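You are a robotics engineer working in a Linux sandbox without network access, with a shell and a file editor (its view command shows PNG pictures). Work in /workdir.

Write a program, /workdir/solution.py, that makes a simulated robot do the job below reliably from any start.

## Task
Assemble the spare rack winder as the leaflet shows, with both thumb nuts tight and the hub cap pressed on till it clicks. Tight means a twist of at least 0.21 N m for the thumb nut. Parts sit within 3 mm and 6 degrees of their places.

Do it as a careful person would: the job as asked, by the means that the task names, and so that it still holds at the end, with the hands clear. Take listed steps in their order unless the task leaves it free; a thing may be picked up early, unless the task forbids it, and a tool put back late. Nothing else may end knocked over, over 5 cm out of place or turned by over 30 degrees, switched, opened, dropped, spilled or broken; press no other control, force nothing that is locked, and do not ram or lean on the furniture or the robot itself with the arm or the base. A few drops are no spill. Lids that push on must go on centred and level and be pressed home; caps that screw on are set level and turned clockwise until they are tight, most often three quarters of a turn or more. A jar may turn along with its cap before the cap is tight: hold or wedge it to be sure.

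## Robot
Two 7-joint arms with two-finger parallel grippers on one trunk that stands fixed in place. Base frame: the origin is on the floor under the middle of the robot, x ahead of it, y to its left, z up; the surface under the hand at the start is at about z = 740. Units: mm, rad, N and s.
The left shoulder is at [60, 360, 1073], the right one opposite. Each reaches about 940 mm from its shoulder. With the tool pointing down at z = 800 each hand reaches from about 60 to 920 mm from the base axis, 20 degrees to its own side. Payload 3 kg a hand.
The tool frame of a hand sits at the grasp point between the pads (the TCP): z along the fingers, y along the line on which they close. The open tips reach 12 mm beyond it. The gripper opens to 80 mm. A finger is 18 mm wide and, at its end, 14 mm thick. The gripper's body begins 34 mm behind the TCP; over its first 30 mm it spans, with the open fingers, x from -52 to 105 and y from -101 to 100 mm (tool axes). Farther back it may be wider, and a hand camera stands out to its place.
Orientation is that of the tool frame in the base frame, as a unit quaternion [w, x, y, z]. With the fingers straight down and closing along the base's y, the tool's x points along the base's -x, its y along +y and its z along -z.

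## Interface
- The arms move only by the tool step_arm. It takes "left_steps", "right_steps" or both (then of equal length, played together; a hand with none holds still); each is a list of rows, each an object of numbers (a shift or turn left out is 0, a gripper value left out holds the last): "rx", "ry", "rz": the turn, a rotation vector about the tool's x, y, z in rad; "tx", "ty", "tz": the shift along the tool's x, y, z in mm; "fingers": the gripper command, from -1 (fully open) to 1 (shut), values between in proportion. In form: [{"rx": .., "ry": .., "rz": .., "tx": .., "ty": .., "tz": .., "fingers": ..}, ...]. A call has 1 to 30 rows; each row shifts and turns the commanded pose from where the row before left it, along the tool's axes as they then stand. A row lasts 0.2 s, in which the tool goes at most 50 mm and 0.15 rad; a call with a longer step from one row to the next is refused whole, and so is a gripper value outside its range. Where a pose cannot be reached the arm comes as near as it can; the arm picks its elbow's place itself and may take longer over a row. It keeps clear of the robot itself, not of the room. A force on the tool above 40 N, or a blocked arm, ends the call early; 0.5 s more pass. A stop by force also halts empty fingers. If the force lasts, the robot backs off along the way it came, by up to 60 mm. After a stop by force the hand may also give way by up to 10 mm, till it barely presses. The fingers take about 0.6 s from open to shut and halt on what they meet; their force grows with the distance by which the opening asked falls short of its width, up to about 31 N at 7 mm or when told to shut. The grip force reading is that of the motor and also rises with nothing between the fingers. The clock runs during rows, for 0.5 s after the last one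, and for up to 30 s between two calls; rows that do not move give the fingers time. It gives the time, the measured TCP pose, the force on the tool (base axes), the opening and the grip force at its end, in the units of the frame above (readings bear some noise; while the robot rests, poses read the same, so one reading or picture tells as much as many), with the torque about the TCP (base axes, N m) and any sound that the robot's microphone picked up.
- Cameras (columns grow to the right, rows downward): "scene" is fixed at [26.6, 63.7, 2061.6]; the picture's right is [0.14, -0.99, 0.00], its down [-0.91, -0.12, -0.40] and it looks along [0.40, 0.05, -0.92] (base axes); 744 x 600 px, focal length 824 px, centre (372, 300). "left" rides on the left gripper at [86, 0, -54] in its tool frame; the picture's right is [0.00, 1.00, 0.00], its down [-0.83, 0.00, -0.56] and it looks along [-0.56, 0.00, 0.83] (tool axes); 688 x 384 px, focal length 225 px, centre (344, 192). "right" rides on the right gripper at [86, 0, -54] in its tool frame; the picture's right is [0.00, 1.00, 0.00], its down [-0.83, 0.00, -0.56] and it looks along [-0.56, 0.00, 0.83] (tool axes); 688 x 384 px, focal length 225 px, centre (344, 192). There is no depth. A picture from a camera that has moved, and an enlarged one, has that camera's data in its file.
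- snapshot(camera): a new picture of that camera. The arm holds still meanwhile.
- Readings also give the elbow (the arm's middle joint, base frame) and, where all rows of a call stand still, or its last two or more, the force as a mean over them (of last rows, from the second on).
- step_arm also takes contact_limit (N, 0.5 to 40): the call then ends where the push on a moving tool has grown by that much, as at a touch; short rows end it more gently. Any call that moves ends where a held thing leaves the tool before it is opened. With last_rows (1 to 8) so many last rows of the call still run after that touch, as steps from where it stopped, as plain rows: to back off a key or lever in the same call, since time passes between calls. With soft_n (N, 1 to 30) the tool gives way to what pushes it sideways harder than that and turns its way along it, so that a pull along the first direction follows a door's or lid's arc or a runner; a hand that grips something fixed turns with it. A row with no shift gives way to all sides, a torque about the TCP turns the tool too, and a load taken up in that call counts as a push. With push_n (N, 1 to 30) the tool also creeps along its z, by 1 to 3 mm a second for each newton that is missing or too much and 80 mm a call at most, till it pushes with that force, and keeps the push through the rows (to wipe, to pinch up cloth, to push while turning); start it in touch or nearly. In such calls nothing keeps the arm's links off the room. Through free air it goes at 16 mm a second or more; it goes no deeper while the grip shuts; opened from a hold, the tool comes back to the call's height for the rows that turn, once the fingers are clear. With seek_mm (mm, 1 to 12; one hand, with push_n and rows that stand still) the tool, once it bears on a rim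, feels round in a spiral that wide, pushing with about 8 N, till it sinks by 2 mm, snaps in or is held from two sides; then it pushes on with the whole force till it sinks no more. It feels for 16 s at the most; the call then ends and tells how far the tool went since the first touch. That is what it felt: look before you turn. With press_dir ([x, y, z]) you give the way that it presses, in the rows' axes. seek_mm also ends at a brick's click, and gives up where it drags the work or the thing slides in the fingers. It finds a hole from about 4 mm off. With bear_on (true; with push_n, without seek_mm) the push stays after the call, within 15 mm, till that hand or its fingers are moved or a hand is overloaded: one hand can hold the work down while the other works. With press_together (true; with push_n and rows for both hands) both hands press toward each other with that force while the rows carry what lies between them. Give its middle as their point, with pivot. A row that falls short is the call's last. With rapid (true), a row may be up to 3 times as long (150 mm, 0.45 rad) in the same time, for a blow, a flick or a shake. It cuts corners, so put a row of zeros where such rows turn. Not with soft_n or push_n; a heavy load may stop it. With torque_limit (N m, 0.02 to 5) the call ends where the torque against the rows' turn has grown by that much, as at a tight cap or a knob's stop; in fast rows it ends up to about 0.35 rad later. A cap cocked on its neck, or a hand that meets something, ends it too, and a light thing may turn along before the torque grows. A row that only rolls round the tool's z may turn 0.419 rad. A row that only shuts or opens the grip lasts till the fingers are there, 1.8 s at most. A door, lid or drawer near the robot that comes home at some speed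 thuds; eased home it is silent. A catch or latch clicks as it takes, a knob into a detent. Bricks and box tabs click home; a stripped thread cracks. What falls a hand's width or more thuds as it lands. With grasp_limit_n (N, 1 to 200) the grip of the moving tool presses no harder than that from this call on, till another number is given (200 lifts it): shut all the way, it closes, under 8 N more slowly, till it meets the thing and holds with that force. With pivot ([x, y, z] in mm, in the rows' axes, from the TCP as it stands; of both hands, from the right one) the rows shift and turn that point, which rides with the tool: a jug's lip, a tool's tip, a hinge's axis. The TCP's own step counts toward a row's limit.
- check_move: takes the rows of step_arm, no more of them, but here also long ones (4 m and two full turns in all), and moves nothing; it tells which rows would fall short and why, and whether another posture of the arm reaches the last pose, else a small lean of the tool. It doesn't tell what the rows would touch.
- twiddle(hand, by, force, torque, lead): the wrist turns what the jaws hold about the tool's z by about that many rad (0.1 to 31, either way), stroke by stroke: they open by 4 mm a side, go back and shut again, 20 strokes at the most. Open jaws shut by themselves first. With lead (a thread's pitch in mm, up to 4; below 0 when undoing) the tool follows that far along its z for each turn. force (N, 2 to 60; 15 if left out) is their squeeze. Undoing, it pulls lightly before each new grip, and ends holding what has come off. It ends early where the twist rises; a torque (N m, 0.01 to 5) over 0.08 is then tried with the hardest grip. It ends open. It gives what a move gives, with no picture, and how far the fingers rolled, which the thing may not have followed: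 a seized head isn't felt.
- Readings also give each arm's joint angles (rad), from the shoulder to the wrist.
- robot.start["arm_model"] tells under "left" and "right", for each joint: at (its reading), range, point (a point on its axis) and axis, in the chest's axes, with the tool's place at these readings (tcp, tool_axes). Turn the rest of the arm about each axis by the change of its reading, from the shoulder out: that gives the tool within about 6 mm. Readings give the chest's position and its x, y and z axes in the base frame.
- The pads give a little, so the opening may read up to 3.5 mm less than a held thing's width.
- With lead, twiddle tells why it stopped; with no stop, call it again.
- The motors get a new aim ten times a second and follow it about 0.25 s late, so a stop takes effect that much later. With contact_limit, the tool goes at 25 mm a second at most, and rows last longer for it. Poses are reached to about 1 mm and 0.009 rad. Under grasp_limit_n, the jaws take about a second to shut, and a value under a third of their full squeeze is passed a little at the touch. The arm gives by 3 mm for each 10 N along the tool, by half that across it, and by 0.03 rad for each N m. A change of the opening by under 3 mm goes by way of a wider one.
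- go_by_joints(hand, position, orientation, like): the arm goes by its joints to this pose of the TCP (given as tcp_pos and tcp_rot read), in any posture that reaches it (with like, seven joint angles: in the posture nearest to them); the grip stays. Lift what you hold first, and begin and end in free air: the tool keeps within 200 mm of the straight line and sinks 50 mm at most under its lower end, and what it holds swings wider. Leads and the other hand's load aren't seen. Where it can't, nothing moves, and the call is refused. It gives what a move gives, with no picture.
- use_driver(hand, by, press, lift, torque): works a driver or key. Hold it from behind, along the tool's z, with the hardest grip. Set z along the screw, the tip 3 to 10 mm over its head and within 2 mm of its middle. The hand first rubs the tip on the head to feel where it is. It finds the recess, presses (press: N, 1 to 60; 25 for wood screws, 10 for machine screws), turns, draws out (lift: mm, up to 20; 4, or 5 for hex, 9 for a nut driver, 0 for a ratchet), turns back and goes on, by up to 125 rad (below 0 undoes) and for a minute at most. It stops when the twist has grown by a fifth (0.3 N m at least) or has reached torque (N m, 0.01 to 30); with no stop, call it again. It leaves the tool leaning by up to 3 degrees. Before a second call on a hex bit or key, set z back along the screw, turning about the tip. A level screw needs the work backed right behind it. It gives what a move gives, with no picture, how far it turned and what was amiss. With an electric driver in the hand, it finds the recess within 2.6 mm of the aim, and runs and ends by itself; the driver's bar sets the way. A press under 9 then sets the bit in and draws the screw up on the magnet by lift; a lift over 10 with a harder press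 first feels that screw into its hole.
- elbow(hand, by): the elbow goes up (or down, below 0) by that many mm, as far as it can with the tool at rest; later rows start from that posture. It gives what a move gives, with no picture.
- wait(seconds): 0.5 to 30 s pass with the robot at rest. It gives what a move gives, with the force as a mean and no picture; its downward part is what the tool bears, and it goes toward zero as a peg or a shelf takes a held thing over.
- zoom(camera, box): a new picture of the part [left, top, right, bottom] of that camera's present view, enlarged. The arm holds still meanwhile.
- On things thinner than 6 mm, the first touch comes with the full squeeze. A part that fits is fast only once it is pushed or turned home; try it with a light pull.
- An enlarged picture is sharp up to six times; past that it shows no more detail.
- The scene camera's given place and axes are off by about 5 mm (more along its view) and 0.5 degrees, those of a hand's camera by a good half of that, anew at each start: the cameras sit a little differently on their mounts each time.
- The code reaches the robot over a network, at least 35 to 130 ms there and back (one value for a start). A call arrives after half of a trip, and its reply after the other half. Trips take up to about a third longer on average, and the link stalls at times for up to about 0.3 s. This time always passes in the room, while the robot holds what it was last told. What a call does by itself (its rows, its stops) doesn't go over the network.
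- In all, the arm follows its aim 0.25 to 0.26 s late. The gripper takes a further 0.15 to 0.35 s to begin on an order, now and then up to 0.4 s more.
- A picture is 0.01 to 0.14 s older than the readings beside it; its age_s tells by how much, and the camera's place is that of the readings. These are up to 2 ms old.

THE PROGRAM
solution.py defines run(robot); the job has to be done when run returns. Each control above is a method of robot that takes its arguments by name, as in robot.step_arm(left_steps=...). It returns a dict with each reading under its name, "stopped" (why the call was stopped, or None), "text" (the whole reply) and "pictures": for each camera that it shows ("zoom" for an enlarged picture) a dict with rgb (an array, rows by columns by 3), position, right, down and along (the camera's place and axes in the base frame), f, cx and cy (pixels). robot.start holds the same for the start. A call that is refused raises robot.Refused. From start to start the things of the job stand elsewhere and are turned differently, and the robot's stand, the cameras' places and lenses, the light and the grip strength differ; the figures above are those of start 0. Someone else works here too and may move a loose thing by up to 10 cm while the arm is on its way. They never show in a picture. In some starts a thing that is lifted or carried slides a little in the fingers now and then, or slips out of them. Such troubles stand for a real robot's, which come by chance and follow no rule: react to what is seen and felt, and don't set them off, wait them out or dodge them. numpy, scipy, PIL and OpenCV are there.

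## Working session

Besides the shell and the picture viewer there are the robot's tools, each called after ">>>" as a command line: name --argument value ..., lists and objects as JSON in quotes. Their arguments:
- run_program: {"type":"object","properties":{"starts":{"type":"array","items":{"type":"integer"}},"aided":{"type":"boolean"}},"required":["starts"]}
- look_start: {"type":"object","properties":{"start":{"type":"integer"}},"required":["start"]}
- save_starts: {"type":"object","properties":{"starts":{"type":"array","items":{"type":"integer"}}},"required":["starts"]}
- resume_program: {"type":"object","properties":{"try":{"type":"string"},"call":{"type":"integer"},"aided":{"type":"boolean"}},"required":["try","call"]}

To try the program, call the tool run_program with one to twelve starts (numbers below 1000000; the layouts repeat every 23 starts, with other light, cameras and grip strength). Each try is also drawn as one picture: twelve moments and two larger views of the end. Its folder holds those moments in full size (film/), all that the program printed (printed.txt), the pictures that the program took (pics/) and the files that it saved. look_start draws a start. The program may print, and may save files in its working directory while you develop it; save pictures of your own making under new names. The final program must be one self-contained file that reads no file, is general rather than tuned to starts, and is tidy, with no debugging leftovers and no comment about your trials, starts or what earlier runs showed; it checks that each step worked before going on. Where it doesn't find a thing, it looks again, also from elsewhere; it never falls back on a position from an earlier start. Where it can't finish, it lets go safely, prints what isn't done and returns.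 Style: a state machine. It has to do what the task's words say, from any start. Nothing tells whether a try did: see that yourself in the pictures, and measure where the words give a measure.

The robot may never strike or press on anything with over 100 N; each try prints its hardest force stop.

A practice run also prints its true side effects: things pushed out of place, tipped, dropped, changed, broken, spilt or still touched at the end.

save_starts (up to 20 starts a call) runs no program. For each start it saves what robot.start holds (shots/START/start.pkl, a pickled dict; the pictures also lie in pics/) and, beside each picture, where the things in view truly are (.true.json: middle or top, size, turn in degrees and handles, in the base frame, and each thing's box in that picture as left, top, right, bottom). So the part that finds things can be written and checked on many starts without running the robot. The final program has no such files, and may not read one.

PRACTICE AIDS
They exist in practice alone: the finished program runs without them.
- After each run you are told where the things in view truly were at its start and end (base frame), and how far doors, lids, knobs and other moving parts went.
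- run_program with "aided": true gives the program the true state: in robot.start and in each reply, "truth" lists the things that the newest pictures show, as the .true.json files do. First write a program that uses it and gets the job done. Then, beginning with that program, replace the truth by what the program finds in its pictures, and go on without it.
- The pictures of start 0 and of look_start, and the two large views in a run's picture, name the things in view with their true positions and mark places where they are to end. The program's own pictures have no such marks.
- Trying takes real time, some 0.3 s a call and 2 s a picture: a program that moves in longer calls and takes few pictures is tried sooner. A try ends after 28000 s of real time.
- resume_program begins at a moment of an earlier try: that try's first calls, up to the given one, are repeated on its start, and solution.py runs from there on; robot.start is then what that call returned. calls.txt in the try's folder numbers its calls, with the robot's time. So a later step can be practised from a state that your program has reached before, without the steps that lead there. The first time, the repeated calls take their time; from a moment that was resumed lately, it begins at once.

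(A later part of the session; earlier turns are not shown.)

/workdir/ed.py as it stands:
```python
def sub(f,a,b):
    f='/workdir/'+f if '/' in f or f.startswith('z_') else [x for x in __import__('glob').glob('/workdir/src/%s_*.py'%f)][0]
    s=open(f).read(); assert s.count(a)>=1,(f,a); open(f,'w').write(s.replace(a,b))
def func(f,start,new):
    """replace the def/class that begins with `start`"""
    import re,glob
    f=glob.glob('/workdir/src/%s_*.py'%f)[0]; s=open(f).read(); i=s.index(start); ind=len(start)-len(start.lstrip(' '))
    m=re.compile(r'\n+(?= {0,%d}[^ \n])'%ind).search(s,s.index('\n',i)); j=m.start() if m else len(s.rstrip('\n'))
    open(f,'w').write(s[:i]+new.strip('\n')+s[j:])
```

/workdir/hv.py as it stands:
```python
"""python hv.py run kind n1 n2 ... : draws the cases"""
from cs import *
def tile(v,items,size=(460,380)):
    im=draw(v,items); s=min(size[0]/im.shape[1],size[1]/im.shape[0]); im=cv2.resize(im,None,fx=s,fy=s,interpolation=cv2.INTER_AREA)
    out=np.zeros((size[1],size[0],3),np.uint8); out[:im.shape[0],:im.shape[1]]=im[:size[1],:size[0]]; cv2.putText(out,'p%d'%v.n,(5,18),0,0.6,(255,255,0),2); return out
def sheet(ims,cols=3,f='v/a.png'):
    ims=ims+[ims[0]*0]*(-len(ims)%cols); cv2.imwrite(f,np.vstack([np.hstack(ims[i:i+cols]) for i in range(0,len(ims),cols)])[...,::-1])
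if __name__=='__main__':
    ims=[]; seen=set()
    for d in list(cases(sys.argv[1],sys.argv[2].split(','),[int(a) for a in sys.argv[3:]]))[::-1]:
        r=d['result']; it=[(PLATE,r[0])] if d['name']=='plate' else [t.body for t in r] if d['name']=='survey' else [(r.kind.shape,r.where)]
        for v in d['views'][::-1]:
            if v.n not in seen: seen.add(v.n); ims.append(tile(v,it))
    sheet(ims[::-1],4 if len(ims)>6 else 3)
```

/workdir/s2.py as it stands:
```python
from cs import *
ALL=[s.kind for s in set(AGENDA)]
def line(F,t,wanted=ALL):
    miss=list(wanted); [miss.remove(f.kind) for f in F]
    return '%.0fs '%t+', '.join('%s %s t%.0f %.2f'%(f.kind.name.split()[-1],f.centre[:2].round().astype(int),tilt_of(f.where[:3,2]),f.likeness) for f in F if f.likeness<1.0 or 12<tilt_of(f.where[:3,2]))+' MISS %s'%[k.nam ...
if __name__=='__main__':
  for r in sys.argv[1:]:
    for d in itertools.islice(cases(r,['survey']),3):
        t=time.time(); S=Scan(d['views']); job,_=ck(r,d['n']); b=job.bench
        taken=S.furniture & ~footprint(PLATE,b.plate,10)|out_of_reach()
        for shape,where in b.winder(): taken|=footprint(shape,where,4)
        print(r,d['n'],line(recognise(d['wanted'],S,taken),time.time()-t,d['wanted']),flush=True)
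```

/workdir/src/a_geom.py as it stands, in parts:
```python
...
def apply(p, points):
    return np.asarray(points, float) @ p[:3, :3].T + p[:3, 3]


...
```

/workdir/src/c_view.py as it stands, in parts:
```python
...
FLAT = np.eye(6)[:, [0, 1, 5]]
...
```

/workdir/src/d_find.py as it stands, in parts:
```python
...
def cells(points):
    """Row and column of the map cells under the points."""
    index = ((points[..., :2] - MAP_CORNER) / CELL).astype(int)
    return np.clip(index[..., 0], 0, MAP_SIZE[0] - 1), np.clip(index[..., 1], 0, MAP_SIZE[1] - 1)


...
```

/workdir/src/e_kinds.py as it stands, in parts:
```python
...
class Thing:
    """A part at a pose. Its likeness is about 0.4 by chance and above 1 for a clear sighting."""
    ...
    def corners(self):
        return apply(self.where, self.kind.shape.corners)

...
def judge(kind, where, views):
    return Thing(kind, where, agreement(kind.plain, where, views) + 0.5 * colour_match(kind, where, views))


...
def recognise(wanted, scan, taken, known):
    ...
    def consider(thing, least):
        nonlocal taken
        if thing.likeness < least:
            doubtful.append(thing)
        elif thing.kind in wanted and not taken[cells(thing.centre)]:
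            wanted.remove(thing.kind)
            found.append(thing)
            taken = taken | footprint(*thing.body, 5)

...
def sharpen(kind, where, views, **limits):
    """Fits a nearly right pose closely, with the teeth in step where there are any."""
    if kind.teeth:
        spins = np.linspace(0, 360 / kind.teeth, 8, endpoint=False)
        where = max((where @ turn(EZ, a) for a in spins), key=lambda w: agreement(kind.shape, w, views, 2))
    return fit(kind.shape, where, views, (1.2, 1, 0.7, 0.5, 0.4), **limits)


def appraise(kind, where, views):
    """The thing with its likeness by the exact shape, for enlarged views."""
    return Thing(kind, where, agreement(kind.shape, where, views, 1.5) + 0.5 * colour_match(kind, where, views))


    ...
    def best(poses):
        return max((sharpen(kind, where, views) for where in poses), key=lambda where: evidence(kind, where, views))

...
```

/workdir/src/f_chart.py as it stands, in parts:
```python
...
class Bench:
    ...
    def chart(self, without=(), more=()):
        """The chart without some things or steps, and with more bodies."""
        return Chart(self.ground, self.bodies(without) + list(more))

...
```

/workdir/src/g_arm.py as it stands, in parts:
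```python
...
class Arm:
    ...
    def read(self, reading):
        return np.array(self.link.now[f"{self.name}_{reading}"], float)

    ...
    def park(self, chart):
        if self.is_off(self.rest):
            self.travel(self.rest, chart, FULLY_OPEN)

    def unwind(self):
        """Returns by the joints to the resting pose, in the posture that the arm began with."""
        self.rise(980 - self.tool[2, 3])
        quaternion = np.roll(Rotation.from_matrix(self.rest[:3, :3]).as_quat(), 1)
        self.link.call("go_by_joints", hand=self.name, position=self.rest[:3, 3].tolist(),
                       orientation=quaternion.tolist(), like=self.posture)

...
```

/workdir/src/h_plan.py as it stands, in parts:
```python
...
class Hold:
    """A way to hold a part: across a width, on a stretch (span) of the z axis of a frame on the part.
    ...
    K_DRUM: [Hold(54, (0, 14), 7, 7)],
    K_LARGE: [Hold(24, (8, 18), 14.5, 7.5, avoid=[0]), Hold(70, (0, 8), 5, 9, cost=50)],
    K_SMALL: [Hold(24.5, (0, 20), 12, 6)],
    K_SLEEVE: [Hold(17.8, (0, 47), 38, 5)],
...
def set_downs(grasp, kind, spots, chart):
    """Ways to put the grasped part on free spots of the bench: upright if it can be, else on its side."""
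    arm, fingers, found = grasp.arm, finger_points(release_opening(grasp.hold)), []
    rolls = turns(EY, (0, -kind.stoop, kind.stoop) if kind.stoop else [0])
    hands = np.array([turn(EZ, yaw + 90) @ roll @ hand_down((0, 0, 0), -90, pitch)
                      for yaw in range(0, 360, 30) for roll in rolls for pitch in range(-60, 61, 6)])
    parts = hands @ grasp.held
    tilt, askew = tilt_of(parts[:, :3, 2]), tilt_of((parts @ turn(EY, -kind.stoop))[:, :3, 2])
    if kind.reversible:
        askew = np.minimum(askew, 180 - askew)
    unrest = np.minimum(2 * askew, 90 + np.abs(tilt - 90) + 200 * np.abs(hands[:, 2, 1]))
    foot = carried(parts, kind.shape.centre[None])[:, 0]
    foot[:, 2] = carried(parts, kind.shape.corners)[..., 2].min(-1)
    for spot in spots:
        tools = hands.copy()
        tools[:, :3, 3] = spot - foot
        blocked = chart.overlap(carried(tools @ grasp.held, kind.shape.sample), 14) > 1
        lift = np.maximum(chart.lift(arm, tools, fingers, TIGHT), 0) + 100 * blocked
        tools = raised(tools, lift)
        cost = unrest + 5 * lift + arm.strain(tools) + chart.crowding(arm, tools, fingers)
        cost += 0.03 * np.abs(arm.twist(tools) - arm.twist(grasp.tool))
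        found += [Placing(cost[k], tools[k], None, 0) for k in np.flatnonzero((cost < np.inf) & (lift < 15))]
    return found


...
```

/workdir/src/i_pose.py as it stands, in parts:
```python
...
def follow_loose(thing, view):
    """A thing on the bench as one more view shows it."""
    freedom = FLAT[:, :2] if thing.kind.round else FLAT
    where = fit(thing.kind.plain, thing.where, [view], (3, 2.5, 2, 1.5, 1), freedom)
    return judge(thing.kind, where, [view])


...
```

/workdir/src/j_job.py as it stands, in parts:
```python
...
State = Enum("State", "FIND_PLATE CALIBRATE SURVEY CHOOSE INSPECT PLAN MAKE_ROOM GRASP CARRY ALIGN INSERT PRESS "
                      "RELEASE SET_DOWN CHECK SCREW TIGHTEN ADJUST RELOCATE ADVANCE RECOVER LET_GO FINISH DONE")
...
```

```bash
cd /workdir && sed -n 1,330p src/j_job.py
```

```text
# --------------------------------------------------------------------------
# The state machine
# --------------------------------------------------------------------------

State = Enum("State", "FIND_PLATE CALIBRATE SURVEY CHOOSE INSPECT PLAN MAKE_ROOM GRASP CARRY ALIGN INSERT PRESS "
                      "RELEASE SET_DOWN CHECK SCREW TIGHTEN ADJUST RELOCATE ADVANCE RECOVER LET_GO FINISH DONE")
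LOOK_ALIKES = {K_NUT: (K_NUT, K_SMALL), K_SMALL: (K_SMALL, K_NUT)}
AIMED_TORQUE, TIGHT_TORQUE = 0.32, 0.25  # N m, with a margin over the 0.21 asked for
PRESS_FORCE = 28.0
STROKE = 124.0
PATIENCE = 90


class Job:
    """Each state is a method that does its work and returns the next state."""

    def __init__(self, robot):
        self.link = Link(robot)
        self.arms = [Arm(self.link, "left"), Arm(self.link, "right")]
        self.bench = Bench()
        self.agenda = list(AGENDA)
        self.done = set()       # steps that were seen to be right
        self.fastened = set()   # steps whose nut was felt tight, or whose cap was heard to click
        self.errands = []       # (step, kind) for each part that was moved for the sake of a step
        self.views = []         # views that are kept for the next state
        self.thing = self.grip = self.placing = self.trouble = None
        self.holding = self.clamped = self.relocated = self.surveyed = False
        self.begin_step()

    def begin_step(self):
        self.visits = dict.fromkeys(State, 0)
        self.shunned, self.refuted, self.pushed = [], [], []
        self.gate, self.slipped = 0, False

    @property
    def step(self):
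        return self.agenda[0]

    def run(self, state=State.FIND_PLATE):
        while state is not State.DONE:
            self.visits[state] += 1
            weary = sum(self.visits.values()) > PATIENCE or self.visits[State.SURVEY] > 6
            if weary and state not in (State.ADVANCE, State.FINISH):
                state = State.FINISH if self.visits[State.LET_GO] else State.LET_GO
                self.visits[State.LET_GO] += 1
            state = self.perform(state)
        for step in dict.fromkeys(AGENDA):
            if step not in self.done:
                print(f"Not done: {step}.")

    def perform(self, state):
        try:
            return getattr(self, state.name.lower())()
        except (Trouble, ArithmeticError, ValueError, IndexError, cv2.error) as trouble:
            print(f"{state.name.lower()}: {trouble}")
            self.trouble = trouble
            return State.DONE if state is State.FINISH else State.RECOVER

    # Helpers

    def use(self, arm):
        """Makes an arm the working one, with the other out of its way."""
        for other in self.arms:
            if other is not arm:
                self.arm = other
                other.park(self.bench.chart())
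        self.arm = arm
        return arm

    def arms_in_turn(self):
        for arm in sorted(self.arms, key=lambda arm: arm is not self.arm):
            yield self.use(arm)

    def handier_arm(self, point):
        return self.use(min(self.arms, key=lambda arm: max(arm.stretch(hand_down(point)), 660) - (arm is self.arm)))

    def snapshot_from(self, tool, held=()):
        """A whole picture from a pose, or from the nearest one that is safe and within reach."""
        arm, chart = self.arm, self.bench.chart()
        while arm.stretch(tool) > 690:
            tool = pose(20 * unit((arm.shoulder - tool[:3, 3]) * (1, 1, 0))) @ tool
        arm.travel(arm.above(tool, chart, FULLY_OPEN), chart, None if held else FULLY_OPEN)
        return arm.snapshot([(shape, arm.tool @ where) for shape, where in held])

    def view_of(self, body, margin, slant, earlier=(), others=(), apart=35):
        """An enlarged view of a body from a good viewpoint."""
        (shape, where), chart = body, self.bench.chart()
        point = apply(where, shape.centre)
        radius = np.linalg.norm((apply(where, shape.corners) - point)[:, :2], axis=1).max() + 4
        self.arm.travel(self.arm.viewpoint(point, radius, chart, slant, earlier, apart), chart, FULLY_OPEN)
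        return self.arm.look(shape, where, margin, others)

    def watch_plate(self, others=()):
        """Brings the wall plate's pose up to date. Tells whether it was seen, now or just before from elsewhere."""
        view = self.arm.look(PLATE, self.bench.plate, 8, self.bench.bodies()[1:] + list(others))
        where, match = follow_plate(self.bench.plate, [view])
        seen = match > 0.3 and not is_hidden(PLATE, where, view)
        if seen:
            self.bench.plate = where
        known, self.relocated = seen or self.relocated, False
        return known

    def watch_held(self):
        """Brings the held part's pose in the hand up to date."""
        arm, kind = self.arm, self.step.kind
        if abs(arm.opening - self.grip.hold.width + 1) > 5:
            raise Trouble(f"the {kind.name} is no longer in the fingers")
        view = arm.look(kind.shape, arm.tool @ self.grip.held, 25 if kind is K_CRANK else 12)
        self.thing = follow_held(kind, self.grip, view)
        self.carry_as(inverse(arm.tool) @ self.thing.where)

    def carry_as(self, held):
        self.grip = self.grip._replace(held=held)
        self.arm.load = apply(held, self.step.kind.shape.sample)

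    def come_down(self, tool, limit):
        """Comes down to a pose from straight above; tells whether it got there without a touch of so many newtons."""
        arm = self.arm
        arm.settle(raised(tool, arm.tool[2, 3] - tool[2, 3]))
        arm.lower(arm.tool[2, 3] - tool[2, 3], limit)
        return arm.tool[2, 3] <= tool[2, 3] + 3

    def close_on(self, tool, hold):
        """Comes down on a part and grips it; tells whether it is held as it should be."""
        arm, opening = self.arm, self.arm.opening
        self.clamped = True
        if not self.come_down(tool, 6):
            return False
        arm.grip(0)
        if -5 < arm.opening - hold.width < 3:
            return True
        arm.grip(opening)
        return False

    def withdraw(self, opening):
        """Opens the fingers and takes the hand clear of everything: back from the part if it leans, then up."""
        arm, chart = self.arm, self.bench.chart()
        if arm.opening < opening - 2:
            arm.grip(opening)
        if self.clamped and tilt_of(-arm.tool[:3, 2]) > 28:
            back = arm.tool @ shift(z=-22)
            arm.go(raised(back, max(chart.under_hand(arm, back, TIGHT), 0)), stride=8)
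        arm.load, self.holding, self.clamped = np.zeros((0, 3)), False, False
        arm.rise(arm.above(arm.tool, chart, opening, 20)[2, 3] - arm.tool[2, 3])

    def way(self, start, tool, opening, chart):
        """The poses on the way from a start over the bench and down to a tool pose."""
        return self.arm.route(start, tool, chart, opening) + [tool]

    def run_errand(self, thing):
        """Puts the moving of a loose thing ahead of the present step."""
        print(f"The {thing.kind.name} is moved to a free spot first.")
        self.errands.append((self.step, thing.kind))
        self.agenda.insert(0, Errand(thing))
        self.begin_step()
        return State.CHOOSE

    def movable_near(self, point):
        """The loose things near a point that may yet be moved for the sake of the present step."""
        if isinstance(self.step, Errand):
            return []
        return [thing for thing in self.bench.neighbours(point, 140)
                if thing is not self.thing and (self.step, thing.kind) not in self.errands]

    # Getting to know the bench

    def find_plate(self):
        """Looks down on the middle of the bench with both hands, from other places each time."""
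        offset = 45 * turn(EZ, 140 * self.visits[State.FIND_PLATE])[:3, 0] * (self.visits[State.FIND_PLATE] > 1)
        self.bench.plate, self.views = None, []
        for arm in self.arms_in_turn():
            views = [self.snapshot_from(hand_down(offset + (560, y * arm.side, 960))) for y in (270, 90)]
            arm.camera.learn_wood(views)
            self.views += views
        scan = Scan(self.views)
        plates = [plate for plate in sightings(K_PLATE, K_PLATE.rests[0], scan, out_of_reach()) if plate.likeness > 0.5]
        if not plates:
            return State.FIND_PLATE
        self.bench.plate = lying_flat(likeliest(plates).where)
        self.bench.adopt(scan)
        return State.CALIBRATE

    def calibrate(self):
        """Fits both cameras' mounts on the wall plate, trying it both ways round."""
        plate, cameras = self.bench.plate, [arm.camera for arm in self.arms]
        views = [view for view in self.views if view.shows(apply(plate, PLATE.sample)).mean() > 0.6]
        for _ in self.arms_in_turn():
            own = []
            for _ in range(3):
                own.append(self.view_of((PLATE, plate), 15, 38, own, apart=42))
            views += own
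        given, results = [camera.mount for camera in cameras], []
        for half_turn in (0, 180):
            where = calibrate(PLATE, plate @ turn(EZ, half_turn), views, (10, 10, 8, 8, 6, 6, 4, 4, 3, 2, 1.5, 1, 1, 0.7))
            matches = [agreement(PLATE, where, [view]) for view in views]
            results.append((np.mean(matches), min(matches), where, [camera.mount for camera in cameras]))
            for camera, mount in zip(cameras, given):
                camera.mount = mount
        mean, worst, self.bench.plate, mounts = max(results, key=by_cost)
        self.views = []
        if mean < 0.45 or worst < 0.25:
            return State.FIND_PLATE
        for camera, mount in zip(cameras, mounts):
            camera.mount, camera.calibrated = mount, True
        return State.SURVEY

    def survey(self):
        """Sweeps the bench with both cameras and recognises the parts that are still needed."""
        bench, again = self.bench, self.visits[State.SURVEY] - 1
        x, y = bench.plate[:2, 3] + (15, 50) * turn(EZ, 140 * again)[:2, 0] * (again > 0)
        near = [hand_down((min(x - 110, 520), y, 945), pitch=25)] * 3
        far = [hand_down((x + 50, y, 935))] * 3
        views = []
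        for arm in self.arms_in_turn():
            own = [self.snapshot_from(shift(y=arm.side * out) @ tool)
                   for tool, out in zip(far + near, (110, 340, 560, 560, 340, 110))]
            arm.camera.learn_wood(own)
            views += own
        for view in views:
            view.blockers += bench.winder()[1:]
        scan, wanted = Scan(views), [step.kind for step in set(AGENDA) - set(bench.mounted)]
        taken = scan.furniture & ~footprint(PLATE, bench.plate, 30) | out_of_reach()
        for shape, where in bench.winder()[1:] * (again % 2 == 0) + [thing.body for thing in self.refuted]:
            taken |= footprint(shape, where)
        self.refuted = self.refuted[-2:] * (again % 3 != 2)
        bench.loose = recognise(wanted, scan, taken, bench.loose)
        bench.adopt(scan)
        self.surveyed = len(bench.loose) == len(wanted) or again > 0
        return State.CHOOSE

    def relocate(self):
        """Looks for the wall plate from higher up and from both sides, since it does not show where it was."""
        bench, arm, views = self.bench, self.arm, []
        arm.rise(TABLE + 200 - arm.tool[2, 3])
        middle = arm.tool if self.holding else hand_down(bench.plate[:3, 3] + (-90, 0, 220))
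        for sideways in (-70, 70):
            tool = pose(sideways * unit(middle[:3, 1] * (1, 1, 0))) @ middle
            held = [(self.step.kind.plain, self.grip.held)] if self.holding else []
            views.append(self.snapshot_from(tool, held))
        where, _ = follow_plate(bench.plate, views, span=120)
        for view in views:
            view.blockers += [(step.kind.plain, where @ place) for step, place in bench.mounted.items()]
        where, match = follow_plate(where, views)
        if match < 0.3 and self.visits[State.RELOCATE] % 3:
            return State.RELOCATE
        if match < 0.3:
            raise Trouble("the wall plate does not show")
        bench.plate, self.relocated = where, True
        bench.clear(PLATE, where, 10)
        return State.CARRY if self.holding else State.CHOOSE

    # Fetching a part

    def choose(self):
        """Picks the part for the step, after moving away any other that it would put out of reach."""
        bench, step = self.bench, self.step
        if step in bench.mounted:
            return State.CHECK
        things = [thing for thing in bench.loose if thing.kind is step.kind]
        things = things or [thing for thing in bench.loose
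                            if thing.kind in LOOK_ALIKES.get(step.kind, ()) and not thing.examined]
        if not (things and self.surveyed):
            return State.SURVEY
        self.thing = max(things, key=lambda thing: step.preference(bench.plate, thing))
        for body in step.bodies(bench.plate):
            for thing in self.movable_near(apply(body[1], body[0].centre)):
                level = straightened(thing, 15)
                later = hardship(self.arms, level, bench, [thing, self.thing], [body])
                harder = later > 100 and hardship(self.arms, level, bench, [thing]) < min(later - 40, 200)
                if harder or is_under(thing, [body]):
                    return self.run_errand(thing)
        return State.INSPECT

    def inspect(self):
        """Looks closely at the chosen thing from two sides, or from three when in doubt."""
        bench, thing, views = self.bench, self.thing, []
        self.handier_arm(thing.centre)
        for slant in (20, 45, 35):
            views.append(self.view_of(thing.body, 16, slant, views, bench.bodies(without=[thing])))
            if len(views) > 1:
                seen = likeliest(examine(kind, thing, bench.floor[cells(thing.centre)], views)
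                                 for kind in LOOK_ALIKES.get(thing.kind, [thing.kind]))
                if not 0.35 < seen.likeness < 0.62:
                    break
        bench.loose.remove(thing)
        if seen.likeness < 0.5:
            print(f"The {thing.kind.name} is not where it seemed to be.")
            self.refuted.append(thing)
            return State.SURVEY
        self.thing = straightened(seen, 6)
        if seen.kind is self.step.kind and self.step.offset(bench.plate, self.thing.where) < 3:
            bench.mounted[self.step] = inverse(bench.plate) @ self.thing.where
            return State.CHECK
        bench.loose.append(self.thing)
        bench.clear(*self.thing.body, 10)
        return State.PLAN if seen.kind is self.step.kind else State.CHOOSE

    def plan(self):
        """Finds the cheapest grasp and placing that the robot says it can reach."""
        if len(self.shunned) >= 3 or is_under(self.thing, self.bench.winder()[1:]):
            return State.MAKE_ROOM
        chart, failed = self.bench.chart(), []
        options = grasps(self.arms, self.thing, chart, self.bench.chart(without=[self.thing]), self.shunned)
        options = sorted((grasp._replace(cost=grasp.cost + 5 * (grasp.arm is not self.arm)) for grasp in options),
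                         key=by_cost)
        for _, grasp, placing in plans(options, self.step, self.bench, self.arms) if options else ():
            if len(failed) > 15:
                break
            if any(arm is grasp.arm and max(turn_between(a, grasp.tool), turn_between(b, placing.tool)) < 25
                   for arm, a, b in failed):
                continue
            arm = self.use(grasp.arm)
            if arm.can_follow(self.way(arm.tool, grasp.tool, grasp.opening, chart)
                              + self.way(grasp.tool, placing.tool, grasp.opening, chart)):
                self.grip, self.thing.where = grasp, grasp.tool @ grasp.held
                return State.GRASP
            failed.append((arm, grasp.tool, placing.tool))
        return State.MAKE_ROOM

    def make_room(self):
        """For a part that can't be gripped: moves a loose neighbour away, or else pushes it with the shut fingers."""
        bench, thing, chart = self.bench, self.thing, self.bench.chart()
        self.shunned = []
        now = min(hardship(self.arms, thing, bench, [thing]), 200)
        for other in self.movable_near(thing.centre):
            if (hardship(self.arms, thing, bench, [thing, other]) < now - 40
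                    and hardship(self.arms, straightened(other, 15), bench, [other]) < 150):
                return self.run_errand(other)
        for nudge in nudges(self.arms, thing, bench, self.pushed)[:8]:
```

```bash
cd /workdir && sed -n 331,660p src/j_job.py; cat z_dev.py hook_drop.py
```

```text
            arm = self.use(nudge.arm)
            if arm.can_follow(self.way(arm.tool, nudge.tool, 0, chart) + [pose(nudge.way) @ nudge.tool]):
                break
        else:
            bench.clear(*thing.body, 25)
            raise Stuck(f"there is no way to take the {thing.kind.name}")
        print(f"The {thing.kind.name} is pushed to where it can be gripped.")
        direction = unit(nudge.way)
        self.pushed.append(direction)
        arm.travel(arm.above(nudge.tool, chart, 0, 25), chart, 0)
        if self.come_down(nudge.tool, 4):
            arm.go(pose(nudge.way) @ arm.tool, stride=5, contact_limit=8)
            gone = (arm.tool - nudge.tool)[:3, 3] @ direction
            thing.where = pose(max(gone - nudge.gap, 0) * direction) @ thing.where
            arm.go(pose(-min(gone, 5) * direction) @ arm.tool)
        self.withdraw(0)
        return State.INSPECT

    def grasp(self):
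        """Checks from above that the part is still there, then grips and lifts it."""
        bench, arm, grip, thing = self.bench, self.arm, self.grip, self.thing
        chart = bench.chart()
        arm.travel(arm.above(grip.tool, chart, grip.opening, 25), chart, grip.opening)
        seen = follow_loose(thing, arm.look(*thing.body, 10, bench.bodies(without=[thing])))
        if seen.likeness < 0.5 and self.visits[State.GRASP] % 3:
            print(f"The {thing.kind.name} does not show under the hand.")
            return State.INSPECT
        where = seen.where if seen.likeness >= 0.5 else thing.where
        tool = pose((where @ inverse(grip.held))[:3, 3], grip.tool[:3, :3])
        if not self.close_on(tool, grip.hold):
            print(f"The fingers did not close on the {thing.kind.name}.")
            self.shunned.append((arm, grip.tool))
            self.withdraw(0)
            return State.INSPECT
        bench.loose.remove(thing)
        held = inverse(arm.tool) @ where
        self.carry_as(shift(y=-apply(held, grip.hold.point)[1]) @ held)
        self.holding, self.clamped = True, False
        arm.rise(arm.above(arm.tool, bench.chart(), arm.opening, 40)[2, 3] - arm.tool[2, 3])
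        return State.CARRY

    def carry(self):
        """Sees how the part lies in the fingers and takes it over its post, or else over a free spot."""
        bench, arm, step = self.bench, self.arm, self.step
        self.watch_held()
        chart, grip = bench.chart(), self.grip._replace(tool=arm.tool)
        for find in (lambda: mountings(grip, step, bench.plate, chart) * (self.gate >= 0),
                     lambda: set_downs(grip, step.kind, bench.free_spots(self.arms), chart)):
            for self.placing in sorted(find(), key=by_cost)[:8]:
                if arm.can_follow(self.way(arm.tool, self.placing.tool, arm.opening, chart)):
                    arm.travel(arm.above(self.placing.tool, chart, arm.opening, 20), chart)
                    self.gate = 0
                    return State.ALIGN if self.placing.step else State.SET_DOWN
        raise Stuck(f"there is nowhere to put the {step.kind.name}")

    def set_down(self):
        """Lowers the held part onto the bench, to be taken again in a better way."""
        arm = self.arm
        self.watch_held()
        arm.lower(arm.tool[2, 3] - self.placing.tool[2, 3] + 1, 4)
        self.thing = Thing(self.step.kind, arm.tool @ self.grip.held)
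        self.bench.loose.append(self.thing)
        self.clamped = True
        self.withdraw(release_opening(self.grip.hold) + 6)
        self.shunned = []
        return State.ADVANCE if isinstance(self.step, Errand) else State.INSPECT

    # Putting it on

    def align(self):
        """Brings the part's bore just over the next tip, by sight of the part and of the wall plate."""
        bench, arm, step = self.bench, self.arm, self.step
        self.watch_held()
        if not self.watch_plate([self.thing.body]) and self.gate == 0:
            return State.RELOCATE
        part = self.thing.where
        goal = raised(bench.plate @ step.place @ turn(EZ, self.placing.spin), step.gates[self.gate] + 3 - step.seat)
        correction = swing(part[:3, 2], EZ)
        spin = 0 if step.kind.round else wrap(heading(goal[:3, 0]) - heading((correction @ part)[:3, 0]))
        tilt = angle_between(part[:3, 2], EZ)
        if tilt > 8 or abs(spin) > 10 or np.linalg.norm((goal - part)[:2, 3]) > 15:
            return State.CARRY
        if tilt < (1 if step.kind is K_COVER else 2):
            correction = np.eye(4)
        tool = pose(goal[:3, 3]) @ turn(EZ, spin) @ correction @ pose(-part[:3, 3]) @ arm.tool
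        height = arm.tool[2, 3] - tool[2, 3]
        if height > 12:
            arm.go(raised(tool, height))
            if arm.lower(height, 6):
                raise Trouble("the hand met something on its way down")
        arm.settle(tool)
        return State.INSERT

    def insert(self):
        """Lowers the part over the tip. If it lands on the tip, the hand looks, feels round and looks again."""
        arm, step, tip = self.arm, self.step, TABLE + self.step.gates[self.gate]

        def bottom():
            return (arm.tool @ self.grip.held)[2, 3]

        def centred(slack):
            self.watch_held()
            self.watch_plate([self.thing.body])
            return step.offset(self.bench.plate, self.thing.where) < slack

        last = self.gate == len(step.gates) - 1
        aim = (self.placing.tool @ self.grip.held)[2, 3] if last else TABLE + step.gates[self.gate + 1] + 4
        aim += 2.7 * (step is CAP_STEP)
        engaged, on = max(tip - 8, aim + 2.5), True
        if arm.lower(bottom() - aim, 10):
            on = centred(3)
            if on and bottom() > engaged:
                arm.seek()
                arm.rise(aim - bottom() if step.kind is not K_NUT else 0)
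                on = centred(5)
            on = on and bottom() < engaged
        if arm.opening < self.grip.hold.width - 6:
            raise Trouble(f"the {step.kind.name} is no longer in the fingers")
        if not on:
            print(f"The {step.kind.name} did not go on.")
            arm.rise(tip + 10 - bottom())
            self.gate = -1 if self.visits[State.INSERT] % 5 == 0 else self.gate
            return State.CARRY if self.gate < 0 else State.ALIGN
        if not last:
            self.gate += 1
            return State.ALIGN
        self.bench.mounted[step] = inverse(self.bench.plate) @ arm.tool @ self.grip.held
        arm.load, self.holding, self.clamped = np.zeros((0, 3)), False, True
        return State.PRESS if step is CAP_STEP else State.RELEASE

    def press(self):
        """Presses the gripped cap down, a millimetre at a time, until it is heard to click."""
        arm, rest = self.arm, self.arm.read("force")[2]
        for _ in range(20):
            arm.go(raised(arm.tool, -1))
            if re.search(r"heard:.*(snap|click)", self.link.now["text"]):
                self.fastened.add(self.step)
                break
            if arm.read("force")[2] > PRESS_FORCE + min(rest, 0) + 3 * (self.visits[State.PRESS] - 1):
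                break
        return State.RELEASE

    def release(self):
        self.withdraw(release_opening(self.grip.hold))
        return State.CHECK

    def check(self):
        """Measures by sight where the step's part sits, and decides what it still needs."""
        bench, step, views = self.bench, self.step, []
        low = bench.plate @ step.place @ turn(EZ, heading(bench.mounted[step][:3, 0]) - (step.spin or 0))
        self.handier_arm(low[:3, 3])
        for slant in (40, 30, 50):
            views.append(self.view_of((step.kind.plain, low), 22, slant, views, bench.winder(without=[step])))
            if len(views) == 1 and not self.watch_plate():
                return State.RELOCATE
            seen = follow_mounted(step, bench.plate, views)
            place = inverse(bench.plate) @ seen.where
            high = place[2, 3] - step.seat
            askew = 0 if step.spin is None else wrap(heading(place[:3, 0]) - step.spin)
            expected = step.kind is K_NUT and step not in self.fastened or high < 1.8
            if seen.likeness > 0.4 and (expected or len(views) > 1):
                break
        if seen.likeness < (0.33 if self.slipped else 0.22):
            print(f"The {step} does not show.")
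            if step in self.done:
                return State.ADVANCE
            del bench.mounted[step]
            return State.SURVEY
        bench.mounted[step] = place
        self.done.discard(step)
        if step.kind is K_NUT:
            return State.ADVANCE if step in self.fastened and high < 1.8 else State.SCREW
        if high > 1.8 or abs(askew) > 3 or step is CAP_STEP and step not in self.fastened:
            return State.ADJUST
        return State.ADVANCE

    def adjust(self):
        """Grips the part on its post, turns it toward its place (a round one just a little), and pushes it down."""
        bench, step = self.bench, self.step
        place = bench.mounted[step]
        thing = Thing(step.kind, bench.plate @ place)
        angle = 13.0 if step.spin is None else np.clip(wrap(step.spin - heading(place[:3, 0])), -95, 95)
        sweep = np.array([about(thing.where[:3, 3], turn(EZ, a)) for a in np.linspace(0, angle, int(abs(angle) / 5) + 2)])
        chart, around, options = bench.chart(), bench.chart(without=[step]), []
        capped = step is CRANK_STEP and CAP_STEP in bench.mounted
        candidates = grasps(self.arms, thing, chart, around, self.shunned)
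        for grasp in distinct([grasp for grasp in candidates if grasp.hold.point[0] > 60 or not capped], 15)[:400]:
            arm, tools = grasp.arm, sweep @ grasp.tool
            lift = around.lift(arm, tools, finger_points(grasp.opening), TIGHT)
            if lift.max() < 0.5 and np.ptp(arm.twist(tools)) < 180:
                options.append((grasp.cost + arm.strain(tools).max() + 5 * (arm is not self.arm), grasp, -lift[-1]))
        for cost, grasp, room in sorted(options, key=by_cost)[:8]:
            arm = self.use(grasp.arm)
            way = self.way(arm.tool, grasp.tool, grasp.opening, chart) + list(sweep @ grasp.tool)
            if cost < np.inf and arm.can_follow(way):
                break
        else:
            raise Stuck(f"there is no way to take hold of the {step}")
        self.grip = grasp
        arm.travel(arm.above(grasp.tool, chart, grasp.opening, 25), chart, grasp.opening)
        if not self.close_on(grasp.tool, grasp.hold):
            self.shunned.append((arm, grasp.tool))
            self.withdraw(0)
            return State.CHECK
        if step is CAP_STEP:
            return State.PRESS
        arm.play(rows_through(sweep @ arm.tool, 10, 0.1) + [PAUSE], contact_limit=8)
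        if place[2, 3] > step.seat + 1.8:
            arm.lower(min(place[2, 3] - step.seat + 1, room), 10)
        bench.mounted[step] = place @ turn(EZ, angle)
        return State.RELEASE

    # The thumb nuts

    def over_nut(self, yaw):
        nut = self.bench.plate @ self.bench.mounted[self.step]
        hold = HOLDS[K_NUT][0]
        return hand_down(nut[:3, 3] + (hold.at + hold.depth) * EZ, heading(self.bench.plate[:3, 0]) + yaw)

    def screw(self):
        """Runs the nut down its stud, stroke by stroke, till it resists. The fingers stay clear of the shaft."""
        bench, step, hold = self.bench, self.step, HOLDS[K_NUT][0]
        self.fastened.discard(step)
        strokes = [(arm.strain(np.array([self.over_nut(middle + a) for a in (STROKE / 2, 0, -STROKE / 2)])).sum()
                    + 5 * (arm is not self.arm), arm, middle) for arm in self.arms for middle in (0, 180)]
        cost, arm, middle = min(strokes, key=by_cost)
        if cost == np.inf:
            raise Stuck(f"the {step} is out of reach")
        self.use(arm)
        first, opening, chart = middle + STROKE / 2, hold.width + 13, bench.chart()
        self.grip = Grasp(0, arm, self.over_nut(first), opening, hold, 0, None)
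        arm.travel(arm.above(self.over_nut(first), chart, opening, 25), chart, opening)
        if not self.watch_plate():
            return State.RELOCATE
        if not self.close_on(self.over_nut(first), hold):
            return State.RELEASE
        for stroke in range(36):
            height = bench.mounted[step][2, 3]
            count = 6 if height > step.seat + 1.3 else 12
            rows = [{"rz": float(np.radians(STROKE) / count), "tz": 0.43 / count}] * count
            push = [{"tz": 1.0}] * int(height > THREAD_START - 1)
            resisted = arm.play([fingers_row(0)] + push + rows, torque_limit=0.12)
            back = np.radians(arm.twist(arm.tool) - arm.twist(self.over_nut(first)))
            count = int(abs(back) / 0.37) + 1
            arm.play([fingers_row(opening)] + [{"rz": float(back / count)}] * count + [{"tz": -1.0}] * len(push) + [PAUSE])
            bench.mounted[step] = raised(bench.mounted[step], -0.43)
            if resisted or stroke % 2 == 0:
                self.watch_nut()
                arm.settle(self.over_nut(first))
            if resisted:
                return State.TIGHTEN
        raise Trouble(f"the {step} does not run down")

    def watch_nut(self):
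        bench, step = self.bench, self.step
        if not self.watch_plate():
            raise Trouble("the wall plate is not where it was")
        view = self.arm.look(NUT, bench.plate @ bench.mounted[step], 8)
        height = (inverse(bench.plate) @ follow_mounted(step, bench.plate, [view]).where)[2, 3]
        expected = bench.mounted[step][2, 3]
        bench.mounted[step] = raised(step.place, np.clip(height, expected - 1, expected + 1.5) - step.seat)

    def tighten(self):
        """Turns on in small steps, reading the twist at the wrist. The pads slip over the nut's lobes at last."""
        arm, torques, peak = self.arm, [], 0.0
        arm.grip(0)
        while peak < AIMED_TORQUE and len(torques) < 45:
            arm.play([{"rz": 0.04}])
            torques.append(arm.read("wrist_torque")[2])
            peak = max(peak, sum(torques[-3:]) / 3)
        if peak > TIGHT_TORQUE:
            self.fastened.add(self.step)
        return State.RELEASE

    # Going on, and what to do about trouble

    def advance(self):
        step = self.agenda.pop(0)
        if step in AGENDA and step not in self.done:
            print(f"In place: {step}.")
            self.done.add(step)
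        self.begin_step()
        return State.CHOOSE if self.agenda else State.FINISH

    def recover(self):
        """Gets the hand clear, and works out from the fingers whether a part is still held."""
        bench, arm, step = self.bench, self.arm, self.step
        self.link.call("wait", seconds=1)
        if self.holding and arm.opening < self.grip.hold.width - 6:
            print(f"The {step.kind.name} has slipped out of the fingers.")
            self.holding, self.slipped, self.surveyed = False, True, False
            if step.offset(bench.plate, arm.tool @ self.grip.held) < 15:
                bench.mounted[step] = step.place
        if self.holding:
            arm.rise(arm.above(arm.tool, bench.chart(), arm.opening, 25)[2, 3] - arm.tool[2, 3])
        else:
            self.withdraw(release_opening(self.grip.hold) if self.clamped else 0)
        if isinstance(self.trouble, Stuck):
            self.trouble = None
            arm.unwind()
        if self.holding:
            return State.CARRY
        if isinstance(step, Errand) and self.visits[State.RECOVER] > 1:
            return State.ADVANCE
        return State.CHOOSE if arm.camera.calibrated else State.FIND_PLATE

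    def let_go(self):
        """Gives up: a held part is put on the bench, and the hand is taken clear."""
        if self.holding:
            self.gate = -1
            if self.carry() is State.SET_DOWN:
                self.set_down()
        else:
            self.withdraw(release_opening(self.grip.hold) if self.clamped else 0)
        return State.ADVANCE if isinstance(self.step, Errand) and not self.holding else State.FINISH

    def finish(self):
        if self.holding:
            self.arm.lower(self.arm.tool[2, 3] - TABLE, 4)
            self.withdraw(release_opening(self.grip.hold))
        self.use(self.arm).park(self.bench.chart())
        return State.DONE


def run(robot):
    Job(robot).run()


# ===== development harness (not part of the final program) =====
import io, os, pickle, time, traceback, zlib, base64, builtins
np.set_printoptions(precision=1, suppress=True, linewidth=200)
class D: calls = 0; pics = 0; job = None; cases = []; n = 0; out = None; t0 = time.time()
def log(*a):
    if D.out is None: D.out = open("log.txt", "w")
    builtins.print(*a, file=D.out); D.out.flush()
def print(*a): log("  >>", *a); builtins.print(*a) if not str(a[0]).startswith(("In place", "Not done")) else None
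def show(W): return "%s t%s y%.1f" % (W[:3, 3], np.degrees(W[:2, 2]) if W[2, 2] > 0.95 else "%.0f" % tilt_of(W[:3, 2]), heading(W[:3, 0]))
def hand(a, T): return "%s tilt%.0f tw%.0f st%.0f" % (T[:3, 3].round(), tilt_of(-T[:3, 2]), a.twist(T), a.stretch(T))
def named():
    g = {k: v for k, v in globals().items() if isinstance(v, (Kind, Shape))}
    g.update({"step%d" % i: s for i, s in enumerate(AGENDA)}); g.update({k + ".plain": v.plain for k, v in list(g.items()) if isinstance(v, Kind) and v.plain is not v.shape})
    g.update({"hold.%s.%d" % (k.name, i): h for k, hs in HOLDS.items() for i, h in enumerate(hs)})
    g.update({"state." + s.name: s for s in State}); g.update({"cls." + c.__name__: c for c in (Job, Arm, Bench, Thing, Camera, View, Grasp, Placing, Hold, Trouble, Stuck, Errand)})
    return g
class P(pickle.Pickler):
    def persistent_id(self, o):
        if isinstance(o, Link): return "link"
        return self.ids.get(id(o))
    def reducer_override(self, o):
        if isinstance(o, View): return object.__new__, (View,), {k: ({} if k == "cache" else v) for k, v in o.__dict__.items() if k != "rgb"}
        return NotImplemented
def dumps(o):
    f = io.BytesIO(); p = P(f, 2); p.ids = {id(v): k for k, v in named().items()}; p.dump(o); return zlib.compress(f.getvalue())
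def loads(b, link=None):
    u = pickle.Unpickler(io.BytesIO(zlib.decompress(b))); g = named(); g["link"] = link; u.persistent_load = g.__getitem__; return u.load()
def case(name, **d): D.cases.append((D.n, name, dumps(d)))
def wrap_(owner, name, after):
    old = owner[name] if isinstance(owner, dict) else getattr(owner, name)
    def new(*a, **k):
        t = time.process_time(); r = old(*a, **k); after(r, time.process_time() - t, *a, **k); return r
    owner.__setitem__(name, new) if isinstance(owner, dict) else setattr(owner, name, new)
def install():
    G = globals()
    def called(r, t, link, control, **k):
        D.calls += 1
        D.pics = D.calls
        if control == "step_arm" and D.state is State.TIGHTEN: D.tz.append("%.2f" % D.job.arm.read("wrist_torque")[2])
        if control == "check_move" and "every row is in reach" not in r: log("    check_move:", r["text"][:260].replace("\n", " | "))
        if r.get("stopped"): log("    stop:", str(r["stopped"])[:110], D.job.arm.tool[:3, 3], D.job.arm.read("force"))
        for l in r.get("text", "").split("\n"):
            if l.startswith("heard") or "seek" in l or "felt" in l or "short" in l and control != "check_move": log("    ~", l[:200])
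    wrap_(Link, "call", called)
    wrap_(View, "__init__", lambda r, t, v, *a: setattr(v, "n", D.pics))
    def f(r, t, where, views, span=5): log("    plate p%d" % views[0].n, "moved", (r[0] - where)[:2, 3], "yaw %.2f" % heading(r[0][:3, 0]), "m%.2f" % r[1]); case("plate", where=where, views=views, result=r)
    wrap_(G, "follow_plate", f)
    def f(r, t, thing, view): log("    loose p%d" % view.n, (r.where - thing.where)[:2, 3], "L%.2f" % r.likeness); case("loose", thing=thing, views=[view], result=r)
    wrap_(G, "follow_loose", f)
    def f(r, t, kind, grasp, view):
        views = [view]
        h = inverse(view.tool) @ r.where
        log("    held p%d" % view.n, "d", (h - grasp.held)[:3, 3], "r", np.degrees(to_rotvec(h @ inverse(grasp.held))), "L%.2f op%.1f %.1fs" % (r.likeness, grasp.arm.opening, t)); case("held", kind=kind, grasp=grasp, views=views, result=r)
    wrap_(G, "follow_held", f)
    def f(r, t, step, plate, views): log("    mounted p%d" % views[-1].n, show(inverse(plate) @ r.where), "L%.2f %.1fs" % (r.likeness, t)); case("mounted", step=step, plate=plate, views=views, result=r)
    wrap_(G, "follow_mounted", f)
    def f(r, t, kind, guess, floor, views): log("    examine p%d" % views[-1].n, kind.name, show(r.where), "off %.1f L%.2f %.1fs" % (np.linalg.norm(r.centre - guess.centre), r.likeness, t)); case("examine", kind=kind, guess=guess, floor=floor, views=views, result=r)
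    wrap_(G, "examine", f)
    def f(r, t, wanted, scan, taken, known):
        miss = list(wanted); [miss.remove(x.kind) for x in r]
        log("    found %.0fs" % t, ", ".join("%s %s t%.0f %.2f" % (x.kind.name.split()[-1], x.centre[:2].round().astype(int), tilt_of(x.where[:3, 2]), x.likeness) for x in r), "MISSING", [k.name for k in miss]); case("survey", wanted=wanted, views=scan.views, taken=taken, known=known, result=r)
    wrap_(G, "recognise", f)
    def f(r, t, shape, where, views, reaches): log("    calib", show(r), ["%.2f" % agreement(PLATE, r, [v]) for v in views], [a.camera.mount[:3, 3] for a in D.job.arms])
    wrap_(G, "calibrate", f)
    old_settle = Arm.settle
    def settle(arm, goal):
        c = D.calls; old_settle(arm, goal); log("    settle %d" % (D.calls - c), (goal - arm.tool)[:3, 3], "%.1f" % turn_between(goal, arm.tool))
    Arm.settle = settle
    old = Job.perform
    def perform(job, state):
        D.job = job; D.n += 1
        if state in (State.CHOOSE, State.INSPECT, State.PLAN, State.GRASP, State.CARRY, State.CHECK, State.SURVEY, State.SCREW, State.ALIGN):
            open("ck%03d_%d.bin" % (D.n, D.calls), "wb").write(dumps((job, state)))
        log("%d %s [%s] call %d t=%.0f real %.0f" % (D.n, state.name, job.agenda[0] if job.agenda else "", D.calls, job.link.now["clock"], time.time() - D.t0))
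        if time.time() - D.t0 > D.cap: print("CUT by dev cap"); return State.DONE
        if D.hook: state = D.hook(job, state) or state
        D.state = state; D.tz = []
        nxt = old(job, state); a = job.arm
        if nxt is State.RECOVER and job.trouble is not None and not isinstance(job.trouble, Trouble): log("".join(traceback.format_exception(job.trouble)))
        if D.tz: log("    Tz", *D.tz)
        if state is State.PLAN and nxt is State.GRASP: g = job.grip; log("    grasp", a.name, "c%.0f lean%d op%.0f h%d" % (g.cost, g.lean, g.opening, HOLDS[job.thing.kind].index(g.hold)), hand(a, g.tool))
        if state is State.CARRY and nxt in (State.ALIGN, State.SET_DOWN): p = job.placing; log("    placing c%.0f" % p.cost, hand(a, p.tool), "part", show(p.tool @ job.grip.held))
        if state is State.INSERT: log("    at", show(inverse(job.bench.plate) @ a.tool @ job.grip.held), "F", a.read("force"))
        if state in (State.TIGHTEN, State.PRESS): log("    F", a.read("force"), "Tz %.2f" % a.read("wrist_torque")[2], "fastened", job.step in job.fastened)
        return nxt
    Job.perform = perform
D.hook = None; D.cap = 4200
def run(robot):
    install()
    try:
        if RESUME:
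            link = Link(robot); D.n, D.calls, blob = RESUME[robot.start["clock"]]; job, state = loads(base64.b64decode(blob), link); job.run(state)
        else:
            Job(robot).run()
    except Exception:
        log(traceback.format_exc()); builtins.print(traceback.format_exc()[-900:])
    finally:
        pickle.dump(D.cases, open("cases.pkl", "wb"))
        builtins.print("end: left", len(D.job.agenda), "states", D.n, "calls", D.calls, "real %.0f" % (time.time() - D.t0), "cpu %.0f" % time.process_time())
_play = Arm.play
D.rng = None; D.cap = 5800; D.drops = 0
def _dropping(arm, rows, **o):
    job = D.job
    if D.rng is None: D.rng = np.random.default_rng(int(abs(arm.link.robot.start["left_tcp_pos"][0] * 10 + arm.link.robot.start["right_tcp_pos"][1] * 1000)))
    if D.state is State.CARRY and job.holding and len(rows) > 7 and not o and D.rng.random() < 0.33:
        k = max(int(len(rows) * D.rng.uniform(0.4, 1.0)), 3)
        rows = [dict(r) for r in rows[:k]]
        rows[k - 2].update(fingers_row(arm.opening + 9))
        _play(arm, rows)
        log("    TESTDROP", job.step.kind.name, "row", k, "at", apply(inverse(job.bench.plate) @ arm.tool @ job.grip.held, job.step.kind.shape.centre))
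        _play(arm, [fingers_row(0)])
        D.drops += 1
        raise Trouble("test drop")
    return _play(arm, rows, **o)
Arm.play = _dropping
_print = print
def print(*a):
    if "test drop" in str(a[0]) or "slipped out" in str(a[0]) or "left the tool" in str(a[0]): log("  >>", *a)
    else: _print(*a)
```

```bash
cd /workdir && export OMP_NUM_THREADS=1 && cat > e.py <<'EOF'
from ed import *
# 1
sub('e','''    @property
    def body(self):
        return self.kind.plain, self.where
''','''    @property
    def body(self):
        return self.kind.plain, self.where

    def lies_in(self, mask):
        """Whether most of the thing's solids have their middles on a map's marked cells."""
        middles = [solid.corners.mean(0) for solid in self.kind.plain.solids]
        return mask[cells(apply(self.where, middles))].mean() >= 0.5
''')
sub('e','not taken[cells(thing.centre)]','not thing.lies_in(taken)')
# 2
sub('h','Hold(70, (0, 8), 5, 9, cost=50)','Hold(67, (0, 8), 5, 9, cost=50)')
sub('h','K_SMALL: [Hold(24.5,','K_SMALL: [Hold(23.5,')
sub('h','''    unrest = np.minimum(2 * askew, 90 + np.abs(tilt - 90) + 200 * np.abs(hands[:, 2, 1]))''',
'''    _, width, height = np.ptp(kind.shape.corners, axis=0)
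    toppling = 45 if height < 0.6 * width else 90
    unrest = np.minimum(2 * askew, 90 + np.abs(tilt - toppling) + 200 * np.abs(hands[:, 2, 1]))''')
sub('h','''upright if it can be, else on its side."""''','''upright if it can be, else as it topples best."""''')
# 3
sub('j','''                other.park(self.bench.chart())
        self.arm = arm
        return arm
''','''                other.park(self.bench.chart())
        self.arm = arm
        if arm.is_wound() and not self.holding:
            arm.park(self.bench.chart())
            arm.unwind()
        return arm
''')
sub('g','''    def unwind(self):''','''    def is_wound(self):
        """Whether the arm has drifted into a posture with its first joint turned far aside."""
        return abs(self.read("joint angles")[0]) > 1.8

    def unwind(self):''')
sub('j','PATIENCE = 90','PATIENCE = 150')
sub('j','self.visits[State.SURVEY] > 6','self.visits[State.SURVEY] > 10')
# 4
sub('i','''    return judge(thing.kind, where, [view])
''','''    likeness = judge(thing.kind, where, [view]).likeness
    if thing.kind.teeth:
        closely = sharpen(thing.kind, where, [view], freedom=FLAT)
        likeness = max(likeness, appraise(thing.kind, closely, [view]).likeness)
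    return Thing(thing.kind, where, likeness)
''')
EOF
python e.py; cat dev.py | head -30; cat hv2.py; cat s5.py; ls runs | tail -30; grep -h "loose p" runs/02[23]_*/log.txt | awk '{print $NF}' | sort | head -30 | tr '\n' ' '
```

```text
import glob,pickle,sys,time
for f in sorted(glob.glob('/workdir/src/[a-y]_*.py')): exec(compile(open(f).read(),f,'exec'))
from mont import mont
from PIL import Image
import ds
np.set_printoptions(precision=2,suppress=True,linewidth=200)
def draw(view,items,up=1,color=(0,255,0)):
    im=cv2.resize(np.clip(255*(view.rgb/255.)**0.75,0,255).astype(np.uint8),None,fx=up,fy=up,interpolation=cv2.INTER_CUBIC)
    for shape,where in items:
        _,uv,n,w=trace(shape,where,view)
        for p in uv*up-0.5: cv2.circle(im,(int(round(p[0]*16)),int(round(p[1]*16))),12,color,-1,cv2.LINE_AA,4)
    return im
def pk(name,cams,run='006_start0'):
    d=pickle.load(open(f'/workdir/runs/{run}/my_{name}.pkl','rb'))
    return d
def geofit(build,params,free,poses,views,reaches,cams=(),posefree=None,verbose=True):
    """views: list of (pose index, View). Joint fit of shape params, poses and camera errors."""
    params=dict(params); poses=list(poses)
    for reach in reaches:
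        sh=build(**params); d=[]
        for k in free:
            s2=build(**{**params,k:params[k]+0.003})
            d.append((s2.points-sh.points)/0.003 if s2.points.shape==sh.points.shape else np.zeros_like(sh.points))
        n=len(free)+6*len(poses)+6*len(cams); H=np.eye(n)*0.05; g=np.zeros(n); res=[]
        for i,v in views:
            W=poses[i]; pts,push,mis,w=edge_equations(sh,W,v,reach)
            idx,_=sh.visible(apply(inverse(W),v.eye)); idx=idx[v.shows(apply(W,sh.points[idx]))]
            J=np.zeros((len(pts),n))
            for k in range(len(free)): J[:,k]=((d[k][idx]@W[:3,:3].T)*push).sum(1)
            o=len(free)+6*i; J[:,o:o+6]=np.hstack([push,np.cross(pts-W[:3,3],push)/30])*(1 if posefree is None else np.array(posefree))
from hv import *
# python hv2.py run:n run:n ...
ims=[]
for a in sys.argv[1:]:
    run,n=a.split(':'); ds=list(cases('023_start'+run if '_' not in run else run,['examine'],[int(n)]))
    d=max(ds,key=lambda d:(len(d['views']),d['result'].likeness)); r=d['result']
    for v in (d['views']+d['views'])[:2]:
        t=tile(v,[(r.kind.shape,r.where)],(440,300)); cv2.putText(t,'%s L%.2f'%(a,r.likeness),(5,292),0,0.6,(255,255,0),2); ims.append(t)
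sheet(ims,4)
"""re-run surveys with current code: python s5.py RUN[:n] ..."""
from s2 import *
def redo(r,d,known=()):
    job,_=ck(r,d['n']); b=job.bench; views=d['views']
    for cam in dict.fromkeys(v.camera for v in views): cam.learn_wood([v for v in views if v.camera is cam])
    for v in views: v.blockers=v.blockers[:3]+b.winder()[1:]
    S=Scan(views); taken=S.furniture & ~footprint(PLATE,b.plate,30)|out_of_reach()
    for shape,where in b.winder()[1:]: taken|=footprint(shape,where)
    return job,S,recognise(d['wanted'],S,taken,known)
if __name__=='__main__':
  for a in sys.argv[1:]:
    r,_,n=a.partition(':')
    d=next(cases(r,['survey'],[int(n)] if n else None)); t=time.time()
    F=redo(r,d)[2]; old=d['result']
    diff=[f.kind.name for f in F if not any(o.kind is f.kind and np.linalg.norm(o.centre-f.centre)<6 for o in old)]
    print(r,d['n'],line(F,time.time()-t,d['wanted']),'NEW',diff,flush=True)
021_start22
021_start4
021_start6
021_start7
021_start8
021_start9
022_start115
022_start116
022_start118
022_start120
022_start128
022_start130
022_start131
022_start132
022_start133
022_start134
022_start135
022_start136
023_start0
023_start1
023_start10
023_start11
023_start14
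023_start16
023_start17
023_start20
023_start3
023_start5
023_start8
023_start9
L-0.00 L-0.01 L-0.01 L-0.07 L0.00 L0.01 L0.01 L0.08 L0.26 L0.27 L0.29 L0.29 L0.29 L0.29 L0.30 L0.31 L0.32 L0.33 L0.34 L0.34 L0.35 L0.35 L0.41 L0.41 L0.45 L0.49 L0.50 L0.52 L0.52 L0.53 
```

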